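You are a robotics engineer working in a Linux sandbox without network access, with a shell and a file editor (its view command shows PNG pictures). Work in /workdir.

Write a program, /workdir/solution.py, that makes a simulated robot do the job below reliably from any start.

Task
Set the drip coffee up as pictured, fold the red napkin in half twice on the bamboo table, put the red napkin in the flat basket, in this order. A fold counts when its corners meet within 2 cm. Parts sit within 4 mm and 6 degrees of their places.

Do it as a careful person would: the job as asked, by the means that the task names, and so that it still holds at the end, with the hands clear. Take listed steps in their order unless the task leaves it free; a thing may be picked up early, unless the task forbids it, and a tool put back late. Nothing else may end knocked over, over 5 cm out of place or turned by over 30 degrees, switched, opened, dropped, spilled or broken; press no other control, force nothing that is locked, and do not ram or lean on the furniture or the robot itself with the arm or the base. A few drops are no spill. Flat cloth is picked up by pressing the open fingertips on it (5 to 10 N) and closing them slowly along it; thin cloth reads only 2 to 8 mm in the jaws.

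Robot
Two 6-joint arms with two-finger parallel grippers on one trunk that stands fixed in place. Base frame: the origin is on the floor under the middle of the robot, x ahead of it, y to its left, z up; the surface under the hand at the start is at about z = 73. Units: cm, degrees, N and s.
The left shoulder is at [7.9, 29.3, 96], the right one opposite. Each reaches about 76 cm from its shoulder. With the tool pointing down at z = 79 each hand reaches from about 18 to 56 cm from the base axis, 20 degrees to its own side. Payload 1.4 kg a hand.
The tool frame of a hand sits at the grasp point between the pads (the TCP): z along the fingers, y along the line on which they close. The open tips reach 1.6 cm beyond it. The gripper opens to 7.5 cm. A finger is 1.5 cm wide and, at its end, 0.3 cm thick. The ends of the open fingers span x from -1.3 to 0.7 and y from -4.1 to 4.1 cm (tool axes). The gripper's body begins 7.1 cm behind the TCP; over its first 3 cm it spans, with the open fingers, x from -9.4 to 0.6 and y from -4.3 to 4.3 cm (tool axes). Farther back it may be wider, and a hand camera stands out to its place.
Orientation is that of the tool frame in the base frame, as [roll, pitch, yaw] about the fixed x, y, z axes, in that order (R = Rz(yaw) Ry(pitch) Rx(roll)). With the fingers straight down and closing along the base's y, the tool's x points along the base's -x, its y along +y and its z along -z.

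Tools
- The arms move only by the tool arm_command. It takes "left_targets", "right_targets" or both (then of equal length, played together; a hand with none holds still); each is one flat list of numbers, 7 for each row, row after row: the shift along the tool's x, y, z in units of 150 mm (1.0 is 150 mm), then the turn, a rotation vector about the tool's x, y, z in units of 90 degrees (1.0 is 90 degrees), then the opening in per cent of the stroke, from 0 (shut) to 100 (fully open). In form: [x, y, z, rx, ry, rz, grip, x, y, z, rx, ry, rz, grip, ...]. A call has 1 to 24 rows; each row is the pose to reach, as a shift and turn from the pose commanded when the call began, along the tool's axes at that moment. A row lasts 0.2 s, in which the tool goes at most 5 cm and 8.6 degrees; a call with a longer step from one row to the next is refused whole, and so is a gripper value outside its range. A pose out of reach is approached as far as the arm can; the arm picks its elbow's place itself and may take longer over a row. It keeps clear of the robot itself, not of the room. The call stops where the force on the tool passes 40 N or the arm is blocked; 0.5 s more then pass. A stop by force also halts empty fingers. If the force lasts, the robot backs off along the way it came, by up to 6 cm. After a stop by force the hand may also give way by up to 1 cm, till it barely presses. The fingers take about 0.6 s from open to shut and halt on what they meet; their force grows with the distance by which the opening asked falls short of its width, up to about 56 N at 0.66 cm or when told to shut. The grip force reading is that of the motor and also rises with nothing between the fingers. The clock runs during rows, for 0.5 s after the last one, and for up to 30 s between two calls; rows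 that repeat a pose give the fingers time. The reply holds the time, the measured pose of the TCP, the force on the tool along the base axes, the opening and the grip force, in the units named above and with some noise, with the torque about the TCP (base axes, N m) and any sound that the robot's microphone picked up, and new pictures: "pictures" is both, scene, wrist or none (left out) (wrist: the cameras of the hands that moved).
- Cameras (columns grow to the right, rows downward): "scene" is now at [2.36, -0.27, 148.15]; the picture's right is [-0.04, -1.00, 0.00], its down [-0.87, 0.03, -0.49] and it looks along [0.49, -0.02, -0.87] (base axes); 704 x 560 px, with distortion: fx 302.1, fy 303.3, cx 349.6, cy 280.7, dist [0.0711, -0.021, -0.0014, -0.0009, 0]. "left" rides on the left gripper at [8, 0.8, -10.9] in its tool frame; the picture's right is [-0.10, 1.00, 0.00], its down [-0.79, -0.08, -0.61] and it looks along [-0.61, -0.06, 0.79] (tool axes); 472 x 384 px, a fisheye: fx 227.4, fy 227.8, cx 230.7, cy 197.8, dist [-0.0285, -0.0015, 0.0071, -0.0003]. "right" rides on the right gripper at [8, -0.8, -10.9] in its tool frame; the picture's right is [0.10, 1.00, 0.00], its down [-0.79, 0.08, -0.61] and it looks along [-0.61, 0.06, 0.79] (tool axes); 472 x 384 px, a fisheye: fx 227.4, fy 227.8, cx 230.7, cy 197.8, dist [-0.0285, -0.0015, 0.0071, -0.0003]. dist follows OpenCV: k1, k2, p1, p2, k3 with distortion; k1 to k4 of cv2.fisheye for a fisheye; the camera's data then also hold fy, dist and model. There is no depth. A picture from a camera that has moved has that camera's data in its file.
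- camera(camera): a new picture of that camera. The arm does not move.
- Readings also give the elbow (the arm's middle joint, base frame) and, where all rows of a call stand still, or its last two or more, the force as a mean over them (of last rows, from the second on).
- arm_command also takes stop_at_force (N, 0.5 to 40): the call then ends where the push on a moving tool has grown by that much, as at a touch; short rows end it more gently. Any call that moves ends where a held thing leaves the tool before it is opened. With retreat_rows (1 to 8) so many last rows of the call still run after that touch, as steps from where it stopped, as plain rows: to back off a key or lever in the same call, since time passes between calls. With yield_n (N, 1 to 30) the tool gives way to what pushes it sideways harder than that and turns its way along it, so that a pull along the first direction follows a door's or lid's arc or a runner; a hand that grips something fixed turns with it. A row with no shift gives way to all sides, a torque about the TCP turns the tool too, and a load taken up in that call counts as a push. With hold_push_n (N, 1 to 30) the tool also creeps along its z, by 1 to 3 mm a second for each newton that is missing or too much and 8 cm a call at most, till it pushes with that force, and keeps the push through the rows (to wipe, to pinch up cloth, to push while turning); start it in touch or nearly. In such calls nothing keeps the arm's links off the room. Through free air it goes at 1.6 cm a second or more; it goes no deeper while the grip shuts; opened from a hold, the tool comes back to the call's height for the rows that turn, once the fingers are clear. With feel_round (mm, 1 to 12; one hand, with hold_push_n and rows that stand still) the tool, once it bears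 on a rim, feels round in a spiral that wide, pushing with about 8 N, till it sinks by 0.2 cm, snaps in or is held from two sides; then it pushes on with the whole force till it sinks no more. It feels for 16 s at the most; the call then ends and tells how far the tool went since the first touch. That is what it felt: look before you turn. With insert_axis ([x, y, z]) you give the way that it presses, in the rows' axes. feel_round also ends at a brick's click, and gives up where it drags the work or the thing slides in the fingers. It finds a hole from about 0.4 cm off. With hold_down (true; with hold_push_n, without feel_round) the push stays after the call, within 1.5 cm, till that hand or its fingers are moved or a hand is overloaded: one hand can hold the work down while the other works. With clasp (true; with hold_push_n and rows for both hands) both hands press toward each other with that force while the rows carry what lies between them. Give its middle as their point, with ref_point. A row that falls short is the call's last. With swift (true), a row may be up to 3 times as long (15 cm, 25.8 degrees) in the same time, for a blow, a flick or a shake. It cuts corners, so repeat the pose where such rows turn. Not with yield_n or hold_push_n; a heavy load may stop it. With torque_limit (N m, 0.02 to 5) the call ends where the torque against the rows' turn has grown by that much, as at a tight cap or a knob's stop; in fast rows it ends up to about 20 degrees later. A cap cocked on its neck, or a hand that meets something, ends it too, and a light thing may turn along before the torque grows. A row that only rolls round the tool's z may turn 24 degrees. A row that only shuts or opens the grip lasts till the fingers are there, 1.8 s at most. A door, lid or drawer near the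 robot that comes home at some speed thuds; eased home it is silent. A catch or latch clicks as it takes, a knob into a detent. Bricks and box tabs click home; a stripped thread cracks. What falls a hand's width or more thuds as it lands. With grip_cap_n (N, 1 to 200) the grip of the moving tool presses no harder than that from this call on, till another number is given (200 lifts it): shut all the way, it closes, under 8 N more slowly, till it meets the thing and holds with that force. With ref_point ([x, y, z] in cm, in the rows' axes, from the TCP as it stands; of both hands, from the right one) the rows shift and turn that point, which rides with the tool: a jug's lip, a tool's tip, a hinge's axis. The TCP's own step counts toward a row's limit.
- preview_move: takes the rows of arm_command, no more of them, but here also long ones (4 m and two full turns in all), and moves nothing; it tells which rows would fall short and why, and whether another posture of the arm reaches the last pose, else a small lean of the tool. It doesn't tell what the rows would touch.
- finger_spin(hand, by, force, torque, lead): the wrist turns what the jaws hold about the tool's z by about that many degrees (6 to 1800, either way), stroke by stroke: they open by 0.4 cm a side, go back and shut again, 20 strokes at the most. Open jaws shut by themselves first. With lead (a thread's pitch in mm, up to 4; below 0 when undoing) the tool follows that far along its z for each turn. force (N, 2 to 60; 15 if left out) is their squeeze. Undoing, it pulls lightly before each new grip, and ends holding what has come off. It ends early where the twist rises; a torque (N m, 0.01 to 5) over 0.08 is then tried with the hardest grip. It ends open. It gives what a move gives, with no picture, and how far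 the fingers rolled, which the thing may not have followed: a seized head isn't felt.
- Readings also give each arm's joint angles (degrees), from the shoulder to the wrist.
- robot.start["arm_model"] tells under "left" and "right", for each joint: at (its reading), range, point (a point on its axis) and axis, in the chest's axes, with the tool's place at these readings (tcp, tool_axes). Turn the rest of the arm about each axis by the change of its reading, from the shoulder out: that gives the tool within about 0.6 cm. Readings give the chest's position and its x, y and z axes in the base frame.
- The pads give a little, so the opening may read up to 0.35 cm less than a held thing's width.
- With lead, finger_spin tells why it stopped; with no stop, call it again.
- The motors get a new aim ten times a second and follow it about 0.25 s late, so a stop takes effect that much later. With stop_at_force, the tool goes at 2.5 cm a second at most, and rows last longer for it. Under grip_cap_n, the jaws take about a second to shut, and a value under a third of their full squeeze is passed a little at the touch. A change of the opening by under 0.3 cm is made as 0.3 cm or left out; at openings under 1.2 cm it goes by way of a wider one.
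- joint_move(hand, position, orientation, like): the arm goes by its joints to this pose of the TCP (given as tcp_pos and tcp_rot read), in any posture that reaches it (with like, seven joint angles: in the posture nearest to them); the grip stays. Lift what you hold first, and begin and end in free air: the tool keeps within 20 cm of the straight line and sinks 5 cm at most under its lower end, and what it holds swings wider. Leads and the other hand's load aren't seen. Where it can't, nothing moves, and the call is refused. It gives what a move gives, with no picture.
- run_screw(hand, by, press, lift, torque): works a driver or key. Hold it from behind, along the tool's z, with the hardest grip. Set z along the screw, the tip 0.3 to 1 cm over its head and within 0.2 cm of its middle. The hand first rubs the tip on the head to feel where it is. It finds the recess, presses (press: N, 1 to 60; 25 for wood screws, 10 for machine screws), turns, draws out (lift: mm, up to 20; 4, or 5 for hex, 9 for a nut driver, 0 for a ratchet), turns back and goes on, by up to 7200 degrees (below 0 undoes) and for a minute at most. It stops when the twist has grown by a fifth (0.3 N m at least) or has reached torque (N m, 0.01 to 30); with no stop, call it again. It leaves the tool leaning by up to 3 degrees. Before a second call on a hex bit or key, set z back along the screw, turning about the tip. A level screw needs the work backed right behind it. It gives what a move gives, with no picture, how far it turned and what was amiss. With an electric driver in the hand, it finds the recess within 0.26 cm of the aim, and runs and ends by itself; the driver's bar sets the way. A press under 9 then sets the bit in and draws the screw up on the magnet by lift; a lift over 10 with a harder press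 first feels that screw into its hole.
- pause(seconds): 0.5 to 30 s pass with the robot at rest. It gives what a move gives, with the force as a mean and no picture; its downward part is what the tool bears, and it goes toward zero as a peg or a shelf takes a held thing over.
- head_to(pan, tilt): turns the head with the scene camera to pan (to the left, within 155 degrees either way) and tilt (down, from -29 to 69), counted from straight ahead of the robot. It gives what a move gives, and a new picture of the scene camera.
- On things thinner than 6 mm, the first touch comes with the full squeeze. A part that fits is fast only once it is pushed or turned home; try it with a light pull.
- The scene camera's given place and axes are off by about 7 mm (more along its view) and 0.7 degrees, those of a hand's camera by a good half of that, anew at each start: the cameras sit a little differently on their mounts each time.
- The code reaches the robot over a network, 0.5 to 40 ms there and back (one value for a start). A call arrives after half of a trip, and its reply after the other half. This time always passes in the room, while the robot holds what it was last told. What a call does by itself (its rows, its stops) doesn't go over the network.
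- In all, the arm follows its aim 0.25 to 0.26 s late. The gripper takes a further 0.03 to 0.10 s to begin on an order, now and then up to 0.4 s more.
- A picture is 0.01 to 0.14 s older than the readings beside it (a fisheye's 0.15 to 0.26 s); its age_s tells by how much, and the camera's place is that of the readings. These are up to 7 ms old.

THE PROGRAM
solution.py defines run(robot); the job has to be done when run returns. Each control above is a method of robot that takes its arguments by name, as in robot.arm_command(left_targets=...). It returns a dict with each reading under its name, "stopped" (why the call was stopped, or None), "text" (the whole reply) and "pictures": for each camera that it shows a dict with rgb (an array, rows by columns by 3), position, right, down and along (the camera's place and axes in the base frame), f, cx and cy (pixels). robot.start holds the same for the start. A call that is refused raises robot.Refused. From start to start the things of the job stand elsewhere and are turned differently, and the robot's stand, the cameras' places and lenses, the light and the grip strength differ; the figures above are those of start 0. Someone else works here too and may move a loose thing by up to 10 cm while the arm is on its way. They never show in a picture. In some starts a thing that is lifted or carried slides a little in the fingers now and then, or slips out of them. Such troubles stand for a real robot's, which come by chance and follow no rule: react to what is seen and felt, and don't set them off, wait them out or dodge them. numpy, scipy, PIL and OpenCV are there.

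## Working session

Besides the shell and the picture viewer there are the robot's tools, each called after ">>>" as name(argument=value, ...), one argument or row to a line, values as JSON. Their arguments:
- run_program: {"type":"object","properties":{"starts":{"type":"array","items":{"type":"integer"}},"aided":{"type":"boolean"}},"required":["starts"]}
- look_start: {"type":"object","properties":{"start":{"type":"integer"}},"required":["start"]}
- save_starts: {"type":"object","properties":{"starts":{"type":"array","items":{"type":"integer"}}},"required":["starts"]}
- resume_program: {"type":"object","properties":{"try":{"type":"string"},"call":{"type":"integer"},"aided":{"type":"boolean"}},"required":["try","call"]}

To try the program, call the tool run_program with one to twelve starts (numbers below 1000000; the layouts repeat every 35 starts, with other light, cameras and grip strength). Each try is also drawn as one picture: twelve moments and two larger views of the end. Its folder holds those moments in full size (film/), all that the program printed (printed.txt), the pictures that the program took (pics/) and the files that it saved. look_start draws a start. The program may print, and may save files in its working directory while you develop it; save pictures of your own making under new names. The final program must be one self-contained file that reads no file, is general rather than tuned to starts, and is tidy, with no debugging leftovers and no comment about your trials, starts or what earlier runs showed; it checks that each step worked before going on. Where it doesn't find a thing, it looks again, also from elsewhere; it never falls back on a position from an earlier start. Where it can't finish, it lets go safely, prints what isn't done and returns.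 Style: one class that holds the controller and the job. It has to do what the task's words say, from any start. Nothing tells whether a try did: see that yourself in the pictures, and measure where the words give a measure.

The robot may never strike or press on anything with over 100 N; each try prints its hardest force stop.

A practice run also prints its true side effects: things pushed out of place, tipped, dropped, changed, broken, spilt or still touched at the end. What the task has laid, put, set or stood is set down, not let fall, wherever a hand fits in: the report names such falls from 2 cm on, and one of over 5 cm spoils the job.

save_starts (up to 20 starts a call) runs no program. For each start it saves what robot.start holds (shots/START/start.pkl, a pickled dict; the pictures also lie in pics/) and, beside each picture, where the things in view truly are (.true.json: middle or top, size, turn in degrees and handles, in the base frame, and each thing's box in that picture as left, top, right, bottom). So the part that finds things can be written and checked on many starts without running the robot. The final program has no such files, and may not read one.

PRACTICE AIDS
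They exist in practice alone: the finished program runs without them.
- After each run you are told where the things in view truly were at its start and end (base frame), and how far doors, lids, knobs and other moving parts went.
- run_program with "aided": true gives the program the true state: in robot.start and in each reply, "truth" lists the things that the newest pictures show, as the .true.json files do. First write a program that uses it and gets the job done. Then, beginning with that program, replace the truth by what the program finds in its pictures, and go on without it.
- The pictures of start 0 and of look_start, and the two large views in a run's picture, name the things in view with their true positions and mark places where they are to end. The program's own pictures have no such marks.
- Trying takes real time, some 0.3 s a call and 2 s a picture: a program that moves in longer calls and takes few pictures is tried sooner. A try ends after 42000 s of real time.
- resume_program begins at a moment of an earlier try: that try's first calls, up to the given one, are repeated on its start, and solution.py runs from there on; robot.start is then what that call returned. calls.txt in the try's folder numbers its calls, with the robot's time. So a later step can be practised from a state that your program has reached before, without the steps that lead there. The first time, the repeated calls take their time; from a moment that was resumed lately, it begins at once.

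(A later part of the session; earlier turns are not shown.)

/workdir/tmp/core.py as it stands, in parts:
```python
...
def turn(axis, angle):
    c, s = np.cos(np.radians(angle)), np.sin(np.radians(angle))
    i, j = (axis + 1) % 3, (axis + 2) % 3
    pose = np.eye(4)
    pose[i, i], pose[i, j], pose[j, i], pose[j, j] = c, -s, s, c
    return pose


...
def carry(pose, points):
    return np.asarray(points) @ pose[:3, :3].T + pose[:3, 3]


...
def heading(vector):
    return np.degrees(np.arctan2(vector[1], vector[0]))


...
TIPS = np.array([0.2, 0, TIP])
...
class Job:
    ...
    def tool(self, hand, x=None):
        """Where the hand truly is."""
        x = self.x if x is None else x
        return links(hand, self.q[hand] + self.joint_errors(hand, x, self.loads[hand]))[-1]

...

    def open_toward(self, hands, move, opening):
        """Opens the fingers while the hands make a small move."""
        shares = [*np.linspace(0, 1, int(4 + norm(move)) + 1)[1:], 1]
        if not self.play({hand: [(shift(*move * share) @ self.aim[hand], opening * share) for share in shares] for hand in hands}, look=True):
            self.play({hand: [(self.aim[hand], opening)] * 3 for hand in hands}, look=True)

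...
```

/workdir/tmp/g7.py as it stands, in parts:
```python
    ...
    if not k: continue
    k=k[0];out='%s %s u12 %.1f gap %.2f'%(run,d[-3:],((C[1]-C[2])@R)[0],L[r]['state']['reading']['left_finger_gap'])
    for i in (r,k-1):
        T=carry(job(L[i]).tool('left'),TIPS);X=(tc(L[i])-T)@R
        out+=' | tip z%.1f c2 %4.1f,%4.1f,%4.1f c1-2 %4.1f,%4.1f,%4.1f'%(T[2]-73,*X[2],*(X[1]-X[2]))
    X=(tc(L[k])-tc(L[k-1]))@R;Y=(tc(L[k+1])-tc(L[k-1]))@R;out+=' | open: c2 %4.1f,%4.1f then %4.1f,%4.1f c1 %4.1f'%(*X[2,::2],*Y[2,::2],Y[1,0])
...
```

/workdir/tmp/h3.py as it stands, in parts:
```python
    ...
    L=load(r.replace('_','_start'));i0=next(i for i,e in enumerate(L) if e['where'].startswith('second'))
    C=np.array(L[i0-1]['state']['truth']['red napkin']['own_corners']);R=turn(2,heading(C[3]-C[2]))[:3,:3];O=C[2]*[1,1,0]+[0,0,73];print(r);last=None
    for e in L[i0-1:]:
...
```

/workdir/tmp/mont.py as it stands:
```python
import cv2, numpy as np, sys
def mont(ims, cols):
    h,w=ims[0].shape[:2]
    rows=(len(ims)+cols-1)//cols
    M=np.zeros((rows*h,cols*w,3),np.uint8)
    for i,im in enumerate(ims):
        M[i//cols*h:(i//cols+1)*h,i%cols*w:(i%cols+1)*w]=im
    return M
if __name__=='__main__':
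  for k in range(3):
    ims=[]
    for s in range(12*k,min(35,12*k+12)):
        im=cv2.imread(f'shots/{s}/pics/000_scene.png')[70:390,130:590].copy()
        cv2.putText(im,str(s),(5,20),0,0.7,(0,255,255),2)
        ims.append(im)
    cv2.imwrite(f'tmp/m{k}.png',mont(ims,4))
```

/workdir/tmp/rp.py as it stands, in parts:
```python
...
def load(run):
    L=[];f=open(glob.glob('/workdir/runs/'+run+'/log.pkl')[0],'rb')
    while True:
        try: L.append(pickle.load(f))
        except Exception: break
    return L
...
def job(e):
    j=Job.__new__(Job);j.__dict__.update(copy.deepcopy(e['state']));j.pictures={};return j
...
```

```bash
cd /workdir/tmp; cat > h4.py <<'E'
# per start: F1 1-2 | in hold (rel. left tips) 2 and 1, gap | after opening rel. release tips 2 and 1 | after stroke | 3 rel tips
from rp import *
f=lambda v:'%4.1f,%4.1f,%4.1f'%tuple(v)
for run in sys.argv[1:]:
  for d in sorted(glob.glob('/workdir/runs/'+run+'*')):
    L=load(d.split('/')[-1]);S=[e for e in L if e['where'].startswith('second')]
    if not S: continue
    tc=lambda e:np.array(e['state']['truth']['red napkin']['own_corners'])
    try:
        k=next(i for i,e in enumerate(S) if 'open_toward' in e['where'] and e['cam']=='left');rel=S[k-1];opn=S[k+1]
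        end=[e for e in S if 'stroke' in e['where']];end=end[2] if len(end)>2 else opn
        pr=[e for e in S[:k] if 'pressed' in e['where'] and e['cam']=='left'][-1];pi=S[S.index(pr)+1]
    except Exception as x: print(d[-3:],'-');continue
    C=tc(S[0]);R=turn(2,heading(C[3]-C[2]))[:3,:3];tip=lambda e:carry(job(e).tool('left'),TIPS)
    t=tip(rel)*[1,1,0]+[0,0,73];o=lambda e,i,t:f((tc(e)[i]-t)@R)
    print(d[-3:],'F1',f((C[1]-C[2])@R),'|pin',o(pi,2,tip(pi)),f((tc(pi)[1]-tc(pi)[2])@R),'g%.2f'%rel['state']['reading']['left_finger_gap'],'|hold',o(rel,2,tip(rel)),'|opn 2',o(opn,2,t),'1',o(opn,1,t),'|end 2',o(end,2,t),'1',o(end,1,t),'|3',o(opn,3,t)[:9])
E
python3 h4.py 037 038
```

```text
736 F1  1.5,-1.4, 0.3 |pin  0.1, 1.1, 1.3  0.0, 0.1,-0.2 g0.20 |hold  0.2, 0.9, 1.3 |opn 2  3.5, 2.0, 1.6 1  3.7, 2.5, 0.2 |end 2  4.3, 1.9, 0.1 1  3.2, 2.6, 0.2 |3  3.8, 2.3
737 F1  2.1,-1.3, 0.5 |pin -0.4,-0.2, 1.6  0.2,-0.8,-1.5 g0.23 |hold -0.1, 0.3, 1.5 |opn 2  2.1, 2.4, 2.5 1  1.5, 1.1, 1.1 |end 2  2.5, 3.0, 0.4 1  0.9, 1.1, 0.5 |3  2.3, 3.4
740 F1  1.2,-1.8, 0.1 |pin -0.3, 2.7, 0.1 -0.0,-0.1, 1.1 g0.20 |hold -0.4, 2.5,-0.1 |opn 2  1.4, 3.3, 1.2 1  2.8, 2.4, 0.6 |end 2  1.1, 4.0, 0.4 1  2.1, 3.2, 0.2 |3  2.6, 3.7
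741 F1  2.4,-1.6, 0.4 |pin -1.3, 1.2, 1.2  0.2,-0.1,-1.4 g0.17 |hold -1.2, 1.7, 0.9 |opn 2  2.4, 2.0, 0.7 1  2.0, 1.6, 0.8 |end 2  2.5, 2.1, 0.2 1  1.7, 1.7, 0.4 |3  2.2, 2.7
742 F1  1.7,-1.2, 0.2 |pin -0.0, 1.6,-0.1 -0.1,-0.4, 1.4 g0.22 |hold -0.2, 1.9,-0.3 |opn 2  0.4, 2.7, 1.2 1  3.3, 2.4, 0.3 |end 2  2.4, 3.6, 0.9 1  2.6, 2.9, 0.2 |3  3.3, 2.3
744 F1  1.6,-0.3, 0.3 |pin  0.2, 1.8, 1.0 -0.6, 1.2, 0.2 g0.20 |hold  0.2, 1.9, 0.7 |opn 2  2.9, 1.2, 1.7 1  3.0, 3.4, 1.6 |end 2  2.9, 0.8, 0.7 1  2.6, 3.0, 1.0 |3  2.6, 3.8
747 F1  1.7,-0.2, 0.3 |pin -0.6, 0.3, 1.3 -0.0, 2.0, 0.1 g0.18 |hold -0.8, 0.3, 1.2 |opn 2  2.1, 0.3, 1.0 1  2.1, 2.5, 1.2 |end 2  2.2, 0.3, 0.5 1  1.8, 2.7, 0.9 |3  1.6, 2.5
751 F1  1.3,-1.8, 0.3 |pin -0.1, 1.1, 0.1  0.1,-0.2, 1.1 g0.22 |hold -0.0, 0.8,-0.1 |opn 2  1.5, 0.4, 2.6 1  3.2, 1.2, 0.2 |end 2  2.3, 1.6, 0.1 1  2.6, 1.4, 0.2 |3  3.3, 1.6
752 F1  1.3,-2.1, 0.3 |pin  0.4, 1.8, 0.9  0.1,-0.7,-0.6 g0.19 |hold  0.5, 1.8, 0.7 |opn 2  3.8, 2.9, 0.6 1  5.4, 1.2, 0.5 |end 2  3.3, 3.2, 0.1 1  4.8, 1.4, 0.1 |3  4.1, 2.8
756 F1  1.3,-2.5, 0.2 |pin  0.2, 2.3, 0.4 -0.1,-2.1, 1.3 g0.18 |hold  0.2, 1.6, 0.1 |opn 2  2.0, 1.9, 2.2 1  5.4, 0.5, 1.4 |end 2  4.4, 2.6, 0.9 1  5.3, 0.9, 0.1 |3  3.7, 2.4
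758 F1  2.9,-1.1, 1.8 |pin -0.5, 2.7, 0.0  0.1,-1.6,-0.4 g0.16 |hold  0.3, 1.4, 0.1 |opn 2  2.7, 0.7, 1.6 1  3.7, 1.4, 0.6 |end 2  3.3, 0.2, 1.2 1  3.4, 1.4, 0.7 |3  3.8, 1.7
770 F1  0.9,-1.6, 0.3 |pin -0.0, 1.3, 2.1 -0.3, 0.9, 1.1 g0.21 |hold  0.1, 1.2, 2.1 |opn 2  2.5, 3.0, 2.4 1  4.2, 4.0, 0.1 |end 2  3.5, 3.1, 0.2 1  3.8, 4.2, 0.2 |3  2.8, 2.8
772 F1  1.1,-1.4, 0.2 |pin -0.3, 0.6, 1.5  0.1,-0.1, 0.3 g0.22 |hold -0.5, 0.9, 1.4 |opn 2  2.0, 1.9, 0.8 1  2.9, 2.4, 0.2 |end 2  5.0, 1.1, 0.4 1  5.2, 1.8, 0.1 |3  2.5, 2.1
773 F1  1.0,-1.3, 0.3 |pin -0.0, 0.8, 2.3 -0.0, 1.9, 1.0 g0.28 |hold -0.0, 1.0, 2.3 |opn 2  3.4, 2.2, 1.0 1  4.0, 3.9, 0.1 |end 2  2.9, 2.6, 0.5 1  3.4, 4.1, 0.1 |3  2.8, 2.8
776 F1  1.2,-1.1, 0.4 |pin -0.9, 0.7, 0.9  0.0, 0.2,-0.1 g0.18 |hold -0.8, 1.0, 0.9 |opn 2  1.4, 1.3, 0.6 1  2.4, 2.0, 0.4 |end 2  1.3, 1.7, 0.3 1  2.1, 1.8, 0.2 |3  1.8, 2.6
777 F1  0.9,-1.0, 0.5 |pin  0.2, 0.8, 1.5  0.1, 0.3, 0.2 g0.20 |hold  0.2, 1.5, 1.3 |opn 2 -0.4, 0.7, 4.0 1  4.7, 4.2, 0.1 |end 2  6.2, 2.7, 0.1 1  5.0, 4.2, 0.1 |3  4.1, 3.8
778 F1  0.8,-1.8, 0.2 |pin -0.5, 0.9, 1.3  0.1,-0.5, 0.3 g0.20 |hold -0.3, 0.6, 1.2 |opn 2  2.0, 2.0, 1.7 1  3.1,-0.8, 3.8 |end 2  2.2, 2.4, 0.1 1  4.7, 0.2, 1.6 |3  3.3, 1.4
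779 F1  1.0,-1.4, 0.3 |pin  0.1, 0.9, 1.4  0.0, 0.2, 0.3 g0.19 |hold  0.3, 1.2, 1.2 |opn 2  2.2, 1.5, 0.8 1  3.5, 2.5, 0.3 |end 2  3.2, 1.4, 1.3 1  3.2, 2.3, 0.3 |3  2.8, 2.2
783 F1  0.6,-2.4, 0.5 |pin -0.5, 1.9, 0.3 -0.0,-2.9, 2.8 g0.23 |hold -0.7, 1.8,-0.0 |opn 2  0.3, 2.3, 1.3 1  5.2,-0.1, 0.1 |end 2  1.8, 1.7, 1.3 1  4.9, 0.7, 0.1 |3  2.8, 2.1
786 F1  1.6,-0.3, 0.4 |pin -0.4, 1.4, 1.1 -0.4, 1.5, 0.2 g0.23 |hold -0.1, 1.1, 1.0 |opn 2  2.6, 1.2, 0.7 1  3.5, 3.5, 0.6 |end 2  4.4,-0.1, 0.1 1  3.0, 3.3, 0.7 |3  2.2, 2.6
792 F1  1.1,-2.1, 0.2 |pin -1.2, 1.1, 0.4  0.9,-0.0, 0.9 g0.18 |hold -0.6, 1.5, 0.5 |opn 2  1.6, 2.8, 1.0 1  4.5, 1.5, 0.1 |end 2  1.3, 2.7, 0.7 1  4.7, 1.4, 0.3 |3  3.5, 1.8
796 F1  2.2,-0.5, 1.9 |pin -0.0, 1.2, 1.2 -0.2,-0.6, 1.2 g0.19 |hold -0.0, 0.4, 1.5 |opn 2  1.3, 1.7, 0.9 1  4.5, 2.6, 0.1 |end 2  2.5, 2.2, 0.8 1  5.1, 2.6, 0.1 |3  3.4, 2.0
799 F1  2.2, 0.3, 0.4 |pin -1.3, 0.6, 0.0 -0.9, 1.4, 1.2 g0.21 |hold -0.4, 0.6,-0.0 |opn 2 -0.1, 1.7, 2.3 1  2.3, 4.0, 0.5 |end 2  3.1, 3.3, 0.8 1  1.4, 4.4, 0.8 |3  2.7, 1.9
```

```bash
cd /workdir; ls; ls src tmp | head -150; wc -l src/*.py; cat build.sh
```

```text
build.sh
pics
runs
shots
solution.py
src
start0
tmp
src:
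10_geom.py
20_shapes.py
30_vision.py
35_search.py
40_plan.py
45_cloth.py
50_class.py
60_coffee.py
70_napkin.py
80_run.py

tmp:
40_plan_v3.txt
45_hang_v4.txt
45_tent_v5.txt
70_edge_v1.txt
70_edge_v3.txt
70_hang_v4.txt
70_tent_v2.txt
70_tent_v5.txt
70_v10.py
70_v11.py
70_v6.py
70_v8.py
70_v9.py
V.pkl
V2.pkl
a.png
acc.pkl
b.png
base.py
base2.py
cam.py
col.py
core.py
cs.py
dbg.py
e.py
e1.py
e10.py
e11.py
e2.py
e3.py
e4.py
e5.py
e6.py
e9.py
ed.py
edge1.py
err0.py
err1.py
expo.py
f10.py
f11.py
f12.py
f2.py
f3.py
f4.py
f5.py
f6.py
f7.py
f8.py
f9.py
fing0.py
fing1.py
fit0.py
fric.py
fs.py
g1.py
g2.py
g3.py
g4.py
g5.py
g6.py
g7.py
g8.py
geo1.py
h1.py
h2.py
h3.py
h4.py
held.pkl
kin.py
kin0.py
lay.py
lay2.py
layouts.pkl
lg.py
m0.png
m1.png
m1.txt
m2.png
m2.txt
mock.py
mom.py
mont.py
nap0.py
nl.py
o.txt
o1.txt
o2.txt
ortho.py
outl.py
outl2.py
ov.py
ov2.py
ov3.py
p8_new.txt
p8_old.txt
pf.py
plan1.py
plan2.py
plan3.py
plan4.py
plan5.py
plan6.py
plan7.py
plan8.py
pm.py
pm.txt
pp.py
probe.py
prof.py
prof2.py
pv.py
pv2.pkl
pv2.py
pv3.pkl
pv3.py
pv4.py
pv5.py
q.py
reach1.py
rect.py
rel.py
rp.py
scenes.py
sf2.py
sf3.py
sh2.py
shapefit.py
show.py
sm.py
src_v12
src_v13
st.py
sv.py
t1.py
t2.py
  159 src/10_geom.py
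   80 src/20_shapes.py
  233 src/30_vision.py
   88 src/35_search.py
  213 src/40_plan.py
   77 src/45_cloth.py
  348 src/50_class.py
  165 src/60_coffee.py
  353 src/70_napkin.py
   58 src/80_run.py
 1774 total
#!/bin/bash
cd /workdir; cat src/[0-9]*.py > tmp/core.py
cp tmp/core.py solution.py; for f in "$@"; do cat tmp/$f.py >> solution.py; done
python3 -c "import ast;ast.parse(open('/workdir/solution.py').read())"
```

```bash
cd /workdir; cat src/70_napkin.py
```

```text
    # ------------------------------------------------------------ the napkin

    def find_napkin(self, yaw=0):
        """Looks the table over and finds the napkin; returns its length along yaw and its width."""
        self.survey()
        picture, eye = self.pictures['scene'], self.eye('scene')
        spots = cloth_spots(picture, eye)
        if len(spots) * PITCH ** 2 < 100:
            raise RuntimeError('not found: napkin')
        self.corners, frame = cloth_corners(spots, yaw)
        self.cloth, self.edge = spots[::7], self.edge or table_edge(picture, eye, frame[1, 3])
        return np.ptp(carry(invert(frame), spots)[:, :2], axis=0)

    def fit_open_napkin(self):
        for quarter in range(4):
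            yaw = heading(self.corners[2:].sum(0) - self.corners[:2].sum(0)) + 90 * quarter
            self.put('napkin', flat_frame(self.cloth.mean(0), yaw), [0.5, 0.5, 0.02, 0.1, 0.1, 2])
            if self.see('scene', 'napkin'):
                self.corners = np.roll(carry(self.pose('napkin'), CORNERS), quarter, 0)
                return
        del self.anchor['napkin']

    def spot_corner(self, hand, frame, side, within):
        """The shift that puts a frame on a corner in a hand's last picture, or None. The cloth lies toward x and side."""
        picture, eye = self.pictures[hand], self.eye(hand)
        spots = carry(invert(frame), cloth_spots(picture, eye))[:, :2] * [1, side]
        spots = spots[(abs(spots - 1.5) < within + 2).all(1)]
        if len(spots) < 40:
            return None
        corner = spots[np.argmin(spots.sum(1))]
        for axis in (0, 1):
            along = spots[abs(spots[:, 1 - axis] - corner[1 - axis] - 1.3) < 0.7]
            corner[axis] = np.quantile(along[:, axis], 0.02) if len(along) else corner[axis]
        found = frame @ shift(corner[0], side * corner[1])
        around = carry(invert(eye) @ found, [[x, side * y, 0] for x, y in itertools.product((-0.9, 0, 1), repeat=2)])
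        if abs(corner).max() < within and sample(picture['clear'], project(picture, around)).min() > 0.9:
            return (found - frame)[:3, 3]
        return None

    def spot_edges(self, hand, frame, side, within):
        """Does the same by the edges that meet at the corner, which a finger may hide."""
        spots = carry(invert(frame), cloth_spots(self.pictures[hand], self.eye(hand)))[:, :2] * [1, side]
        corner = np.quantile(spots, 0.01, axis=0) if len(spots) * PITCH ** 2 > 100 else np.full(2, np.inf)
        return frame[:3, :2] @ (corner * [1, side]) if abs(corner).max() < within else None

    def track(self, frames, doubts, side, hem=True):
        """Corrects the hands' frames on their corners; a corner not yet seen moves with the other."""
        spot = self.spot_corner if hem else self.spot_edges
        steps = {hand: spot(hand, frames[hand], side * SIDE[hand], doubt) for hand, doubt in doubts.items()}
        for (hand, step), other in zip(steps.items(), reversed(steps.values())):
            if step is not None:
                frames[hand], doubts[hand] = shift(*step) @ frames[hand], max(doubts[hand] / 2, 1.5)
            elif other is not None and doubts[hand] > 3:
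                frames[hand] = shift(*other) @ frames[hand]
            else:
                doubts[hand] = min(1.5 * doubts[hand], 6)

    def lead(self, *aims, level=(), upright=10, onward=(0, 0, 0), **options):
        """Moves the hands' fingertips through spots, each hand tilted so that it has room there and a step onward."""
        ways = {hand: [] for hand in aims[0]}
        for aim in aims:
            tools, tilts = ease(aim, self.poses(), self.tilts, level, self.tools(), 0, upright, onward)
            self.tilts.update(tilts)
            for hand, way in ways.items():
                way.append(self.reading_for(hand, tools[hand]))
        if not self.glide(ways, **options):
            for hand in ways:
                self.settle(hand)
            self.glide({hand: way[-1:] for hand, way in ways.items()}, **options)
            if self.reading['stopped'] or max(norm((tools[hand] - self.tool(hand))[:3, 3]) for hand in ways) > 3:
                raise RuntimeError('the arms did not get to where they were sent')
        return tools

    def press(self, ways, gap, share, force):
        """Presses open fingers down and rolls each hand until both bear, the one toward its way the more by a share."""
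        rolls, steps = dict.fromkeys(ways, 0.0), dict.fromkeys(ways, 1.2)
        for tries in range(V['levels']):
            rows = {}
            for hand, roll in rolls.items():
                tips = shift(*carry(self.aim[hand], TIPS)) @ turn(2, heading(ways[hand]))
                rows[hand] = [(tips @ turn(1, roll) @ invert(tips) @ self.aim[hand], gap)] * (5 if tries else 10)
            self.play(rows, hold_push_n=force)
            for hand, before in rolls.items():
                miss = share - self.lever(hand, ways[hand]) / (gap / 2)
                steps[hand] *= 0.6 if miss * before < 0 else 1
                rolls[hand] = np.sign(miss) * steps[hand] * (abs(miss) > 0.5)
            self.levelled(ways, gap, rolls)
            if not any(rolls.values()):
                break
        for hand in (hand for hand, roll in rolls.items() if share and not roll):
            self.learn(lambda x: self.on_table(hand, ways[hand], x), hand)

    def on_table(self, hand, way, x):
        """The misfit of a pressed hand whose finger toward way stands on the cloth, and the other on the table."""
        tool = self.tool(hand, x)
        roll = np.degrees(tool[2, 1]) * np.sign(tool[:3, 1] @ way)
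        return np.array([(carry(tool, TIPS)[2] - TABLE - 0.05) / 0.25, (roll - 1.3) / 1.0])

    def lever(self, hand, way):
        """How far toward way from the middle of the fingertips the table bears on them."""
        push = np.array(self.reading[hand + '_force'])
        moment = 100 * np.array(self.reading[hand + '_moment']) - np.cross(self.tool(hand)[:3, :3] @ TIPS, push)
        return moment @ np.cross(way, [0, 0, 1]) / max(push[2], 3)

    def levelled(self, *args):
        pass

    def holds_cloth(self, hand):
        return self.gap[hand] == 0 and 0.07 < self.reading[hand + '_finger_gap'] < 1.0 and not self.load(hand)

    def pinch(self, frames, doubts, facings, gap, deep, layers, upright=10):
        """Gathers cloth between the fingers and lifts it a little. Returns where the inner fingers hold it.

        Each hand has a frame with x into the cloth, and a spot deep in that frame. Where that lies no deeper than
        the gap, the outer finger stands on the table and sweeps up the hem; else both stand on the cloth.
        """
        def aim(hand):
            return carry(frames[hand], [deep[hand][0] - gap / 2, deep[hand][1], 0]), heading(frames[hand][:2, 0]) + 90 * facings[hand]

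        def over(hand, z):
            (spot, yaw), (swing, lean, _) = aim(hand), self.tilts[hand]
            back = z * np.tan(np.radians(lean)) + 0.012 * lean
            return tips_pose(spot + carry(turn(2, yaw + swing), [-back, 0, z]), yaw + swing, lean, -(1 + 0.8 * layers) * hem * facings[hand])

        def tilt(guesses):
            self.tilts.update(ease({hand: aim(hand) for hand in frames}, self.poses(), guesses, frames, self.tools(), gap, upright)[1])

        height, hem = 0.5 * layers - 0.3, max(spot[0] for spot in deep.values()) < gap
        tilt(None)
        for hand in frames:
            self.travel(hand, over(hand, 9), gap=gap, look=True)
        for z in (height + 4, height + 1):
            self.track(frames, doubts, 1, hem)
            tilt(self.tilts)
            self.glide({hand: [self.reading_for(hand, over(hand, z))] for hand in frames}, speed=2.0, look=True)
        self.anchor.pop('napkin', None)
        self.track(frames, doubts, 1, hem)
        if max(doubts.values()) >= 6:
            raise RuntimeError("the napkin's corner is not where it was")
        for hand, _ in itertools.product(frames, range(2)):
            if norm((over(hand, height + 0.7) - self.tool(hand))[:2, 3]) > 0.2:
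                self.nudge(hand, over(hand, height + 0.7))
        held = {hand: deep[hand] + (carry(self.tool(hand), TIPS) - carry(over(hand, height + 0.7), TIPS)) @ frame[:3, :2]
                for hand, frame in frames.items()}
        self.press({hand: frame[:3, 0] for hand, frame in frames.items()}, gap, V['share'] * hem, V['force'])
        self.pressed(frames, held, deep, V['force'])
        for _ in range(4):
            gaps = {hand: self.reading[hand + '_finger_gap'] for hand in frames}
            shares = [*np.linspace(0, 1, int(max(gaps.values()) / 0.35) + 2)[1:], 1, 1]
            if self.play({hand: [gathering(self.aim[hand], frames[hand][:3, 0], gaps[hand], share, V['thick'] * (layers - 1), hem) for share in shares]
                          for hand in frames}, look=True, hold_push_n=V['force']):
                break
        self.rise(frames, 3, 0)
        if not all(map(self.holds_cloth, frames)):
            raise RuntimeError('the fingers did not catch the napkin')
        return held

    def pressed(self, frames, held, deep, force):
        self.play({hand: [(self.aim[hand], self.gap[hand])] for hand in frames}, look=True, hold_push_n=force)

    def near_corners(self):
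        """A frame in the middle of the near side with x along the napkin, and like frames on that side's ends."""
        yaw = heading(self.corners[2:].sum(0) - self.corners[:2].sum(0))
        return flat_frame(self.corners[:2].mean(0), yaw), {hand: flat_frame(corner, yaw) for hand, corner in zip(SIDE, self.corners)}

    def align(self, tools):
        for (hand, goal), _ in itertools.product(tools.items(), range(2)):
            if abs(goal - self.tool(hand))[:3, 3].max() > 0.25:
                self.nudge(hand, goal)

    def slacken(self, frames):
        """Shifts the hands' frames toward each other, by more than the taut cloth holds the hands back."""
        way = turn(2, heading((frames['left'] - frames['right'])[:2, 3]))[:3, 0]
        pull = np.mean([side * way @ (self.read(hand) - self.aim[hand])[:3, 3] for hand, side in SIDE.items()])
        for hand, side in SIDE.items():
            frames[hand] = shift(*side * way * (pull + V['slack']) * (pull > 0.15)) @ frames[hand]

    def open_toward(self, hands, move, opening):
        """Opens the fingers while the hands make a small move."""
        shares = [*np.linspace(0, 1, int(4 + norm(move)) + 1)[1:], 1]
        if not self.play({hand: [(shift(*move * share) @ self.aim[hand], opening * share) for share in shares] for hand in hands}, look=True):
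            self.play({hand: [(self.aim[hand], opening)] * 3 for hand in hands}, look=True)

    def bear_down(self, hands):
        self.play({hand: [(self.aim[hand], 0)] * 10 for hand in hands}, look=True, hold_push_n=V['force2'])

    def stroke(self, hands, way, opening):
        """Presses shut fingers on the cloth and opens them: one stays, and the other strokes along way."""
        self.bear_down(hands)
        gaps = [*np.arange(0.4, opening, 0.4), opening, opening]
        self.play({hand: [(shift(*way * gap / 2) @ self.aim[hand], gap) for gap in gaps] for hand in hands},
                  look=True, hold_push_n=V['force2'])
        self.rise(hands, 4, opening)

    def rise(self, hands, height, gap=None):
        self.glide({hand: [shift(z=height) @ self.aim[hand]] for hand in hands}, gap=gap, speed=1.5, look=True)
        for hand in hands:
            self.settle(hand)

    def smooth(self, hand, corner, facing):
        """Strokes a curled hem flat toward a corner, a frame with x into the cloth."""
        spot, yaw = carry(corner, [V['behind'], SIDE[hand] * -V['inset4'], 0]), heading(corner[:2, 0]) - 90 * facing
        opening = V['behind'] + V['past']
        swing, lean, _ = ease({hand: (spot - corner[:3, 0] * opening / 2, yaw)}, self.poses(), None, [hand], self.tools(), opening, V['lean4'])[1][hand]
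        self.tilts[hand] = np.array([swing, lean, 0])
        poses = [tips_pose(spot + carry(turn(2, yaw + swing), [-z * np.tan(np.radians(lean)), 0, z]), yaw + swing, lean, -V['roll4'] * facing)
                 for z in (6, 2.2)]
        self.go(hand, poses[0], gap=0, speed=2.0)
        self.go(hand, poses[1], speed=1.5, look=True)
        self.align({hand: poses[1]})
        self.stroke([hand], -corner[:3, 0], opening)

    def first_fold(self):
        """Lifts the napkin by its near corners, lays its lower half down and the upper half back on it."""
        def aims(frame, x, z):
            return line_aims(frame, x, z, width, facings)

        def over(x, z):
            return {hand: (carry(frame, [V['hold1'][hand == 'right'] + x, held[hand][1] + V['bias1'][hand == 'right'], z]), heading(site[:2, 0]) + 90) for hand, frame in ends.items()}

        self.fit_open_napkin()
        facings, site = {'left': 1, 'right': 1}, strip_site(self.poses(), self.edge, self.corners[:, 1].max())
        start, frames = self.near_corners()
        lean = ease(line_aims(site, 4, 3, 27.5, facings), self.poses(), None, SIDE)[1]['left'][1]
        held = self.pinch(frames, dict.fromkeys(SIDE, 4), facings, V['gap1'],
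                          {hand: (V['deep1'], SIDE[hand] * inset) for hand, inset in zip(SIDE, V['inset1'])}, 1, np.clip(lean - 5, 10, V['up1']))
        width, hang = norm(self.corners[0] - self.corners[1]) + held['left'][1] - held['right'][1], SQUARE - 2.6
        self.lead(aims(start, 4, 6), aims(start, 7, 17), aims(start, 9, hang + 2), speed=2.0, look=True)
        self.lead(*(aims(blend(start @ shift(9), site @ shift(-2), share), 0, hang + 2) for share in (0.25, 0.5, 0.75, 1)), speed=2.0, look=True)
        self.lead(aims(site, 3.5, hang - 3), aims(site, 10, hang - 10), aims(site, 17, hang - 17), speed=1.5, look=True)
        ends = {hand: site @ shift(y=-SIDE[hand] * SQUARE / 2) for hand in SIDE}
        doubts = dict.fromkeys(SIDE, 6)
        for x, z in (*V['way1'], (0, V['low1'])):
            self.track(ends, doubts, 1)
            self.lead(over(x, z), level=SIDE if z < 5 else (), speed=1.5, look=True)
        self.slacken(ends)
        self.align(self.lead(over(0, V['low1']), level=SIDE, speed=1.0))
        self.open_toward(SIDE, -site[:3, 0] * V['fore1'], V['open1'])
        self.retire(SIDE, 6)

    def second_fold(self):
        """Lifts the strip's near end over to its far end, and smooths the pinched hem down."""
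        def over(x, z, hands=SIDE):
            return {hand: (carry(ends[hand], [held[hand][0] - x, -held[hand][1] + SIDE[hand] * V['out2'][hand == 'right'], z]),
                           heading(start[:2, 0]) + 90 * facings[hand]) for hand in hands}

        facings, held = {'left': -1, 'right': 1}, {}
        start, frames = self.near_corners()
        for hand, inset in zip(SIDE, V['inset2']):
            held |= self.pinch({hand: frames[hand]}, {hand: 5}, facings, V['gap2'], {hand: (V['deep2'], SIDE[hand] * inset)}, 2, V['up2'])
            if hand == 'left':
                spot = np.append(carry(self.tool(hand), TIPS)[:2], TABLE + V['wait2'])
                self.go(hand, tips_pose(spot, heading(start[:2, 0]) - 90, V['lean2']), speed=2.0)
        back = max(self.corners[2:, 0].mean() - max(V['far'], self.edge + 18), 0)
        ends = {hand: flat_frame(corner - back * start[:3, 0], heading(start[:2, 0]) + 180) for hand, corner in zip(SIDE, self.corners[:1:-1])}
        self.lead(over(-20.5, 6), over(-17.5, 10), over(-11, 11), speed=1.5, look=True)
        doubts, style = dict.fromkeys(SIDE, 7), dict(level=['left'], upright=V['up3'], onward=start[:3, 0] * V['fore2'])
        for x, z in (*V['way2'], (V['over2'], V['low2'])):
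            self.track(ends, doubts, -1)
            self.lead(over(x, z), **style, speed=1.5, look=True)
        self.slacken(ends)
        for hands in V['order2']:
            self.align(self.lead(over(V['over2'], V['low2'], hands), **style, speed=1.5, look=True))
            self.open_toward(hands, style['onward'], V['open2'])
            if 'right' in hands:
                self.retire(['right'], 8)
        self.lead(over(V['fore2'] - 1, V['low2'] + 4.5, ['left']), upright=V['up3'], speed=2.0, look=True)
        for hand in V['smooth']:
            if hand == 'right':
                self.lead(over(-2, 8, [hand]))
            self.smooth(hand, ends[hand], facings[hand])
            self.retire([hand], 4)

    def fold(self):
        """Folds the napkin until its outline is that of four layers."""
        for _ in range(3):
            length, width = self.find_napkin()
            if max(length, width) < 21:
                return
            if length < 26 or 21 < width < 26:
                break
            (self.first_fold if width > 21 else self.second_fold)()
        raise RuntimeError('the napkin does not lie fit for folding')

    def retire(self, hands, height):
        """Takes hands up off the cloth, and then toward their own sides."""
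        self.rise(hands, height)
        aims = {}
        for hand in hands:
            spot, yaw = carry(self.tool(hand), TIPS), heading(-self.tool(hand)[:2, 0])
            aims[hand] = np.array([0.45 * spot[0] + 18, spot[1] - 11 * SIDE[hand], TABLE + 17]), 0.6 * yaw
        self.lead(aims)

    def share_in_basket(self):
        self.find_napkin(10)
        return np.mean(abs(carry(invert(self.pose('basket')), self.cloth)[:, :2]).max(1) < 11)

    def stow(self):
        if self.share_in_basket() < 0.1:
            self.slide_napkin()
            self.draw_into_basket()
        if self.share_in_basket() < 0.9:
            raise RuntimeError('the napkin does not lie in the basket')

    def spine_corner(self):
        """A frame on the folded napkin's far right corner, with x into the cloth and y along the spine."""
        return flat_frame(self.corners[2], heading(self.corners[1] - self.corners[2]) - 90)

    def gate(self):
        """Where the napkin's middle passes between the server and the table's edge."""
        server = self.pose('server')[:3, 3]
        return np.array([max(min(self.pose('basket')[0, 3], server[0] - 18), self.edge + 9), server[1] - 6, TABLE])

    def slide_napkin(self):
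        """Presses the left hand on the folded napkin's spine and draws it into the right hand's easy reach."""
        spot = carry(self.spine_corner(), [4.5, 7.5, 0])
        lack = norm(carry(self.spine_corner(), [V['deep3'] - V['gap3'] / 2, V['inset3'], 0])[:2] - [6, -30]) - V['reach3']
        if lack < 4:
            return
        way = np.array([self.gate()[0] - spot[0], -lack, 0])
        swing, lean, _ = ease({'left': (spot + way, -40)}, self.poses(), None, ['left'], self.tools())[1]['left']
        self.travel('left', tips_pose(spot + carry(turn(2, swing - 40), [-2, 0, 9]), swing - 40, lean), gap=0)
        self.go('left', tips_pose(spot + carry(turn(2, swing - 40), [-0.05 * lean, 0, 2.5]), swing - 40, lean), speed=1.5)
        self.bear_down(['left'])
        self.glide({'left': [shift(*way) @ self.aim['left']]}, speed=0.8, hold_push_n=V['force2'])
        self.rise(['left'], 7)
        self.find_napkin(0)

    def draw_into_basket(self):
        """Draws the folded napkin by its spine over the table and the rim into the basket."""
        def aim(frame, z):
            return {'right': (carry(frame, [0, 0, z]), heading(frame[:2, 0]) - 90)}

        def in_basket(x):
            pose = self.pose('basket')
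            return flat_frame(pose[:3, 3], (heading(pose[:2, 0]) + 45) % 90 + 45) @ shift(x, V['inset3'] - 7.8)

        frames = {'right': self.spine_corner()}
        self.pinch(frames, {'right': 5}, {'right': -1}, V['gap3'], {'right': (V['deep3'], V['inset3'])}, 4)
        start, gate = carry(self.tool('right'), TIPS), flat_frame(self.gate() + [7.8 - V['inset3'], 0, 0], 90)
        self.lead(aim(flat_frame([gate[0, 3], max(start[1] - 8, gate[1, 3])], 85), V['z3']), aim(gate, V['z3']), speed=V['speed3'], look=True)
        if 'basket' in self.missed and not self.search('right'):
            raise RuntimeError('the basket has been moved')
        self.lead(aim(shift(0.45 * (gate - in_basket(0))[0, 3]) @ in_basket(12), V['z4']), speed=V['speed3'], look=True)
        self.lead(aim(in_basket(V['deep3'] - V['gap3'] + V['end3'] + 1), V['z4']), speed=V['speed3'], look=True)
        end = in_basket(V['deep3'] - V['gap3'] + V['end3'])
        self.lead(aim(end, V['low3']), level=['right'], speed=1.0, look=True)
        if V['iron']:
            self.stroke(['right'], end[:3, 0] * 0.5, V['gap3'] - 1)
        else:
            self.open_toward(['right'], np.zeros(3), 3.0)
        self.lead(aim(end, 9), speed=1.5, look=True)
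```

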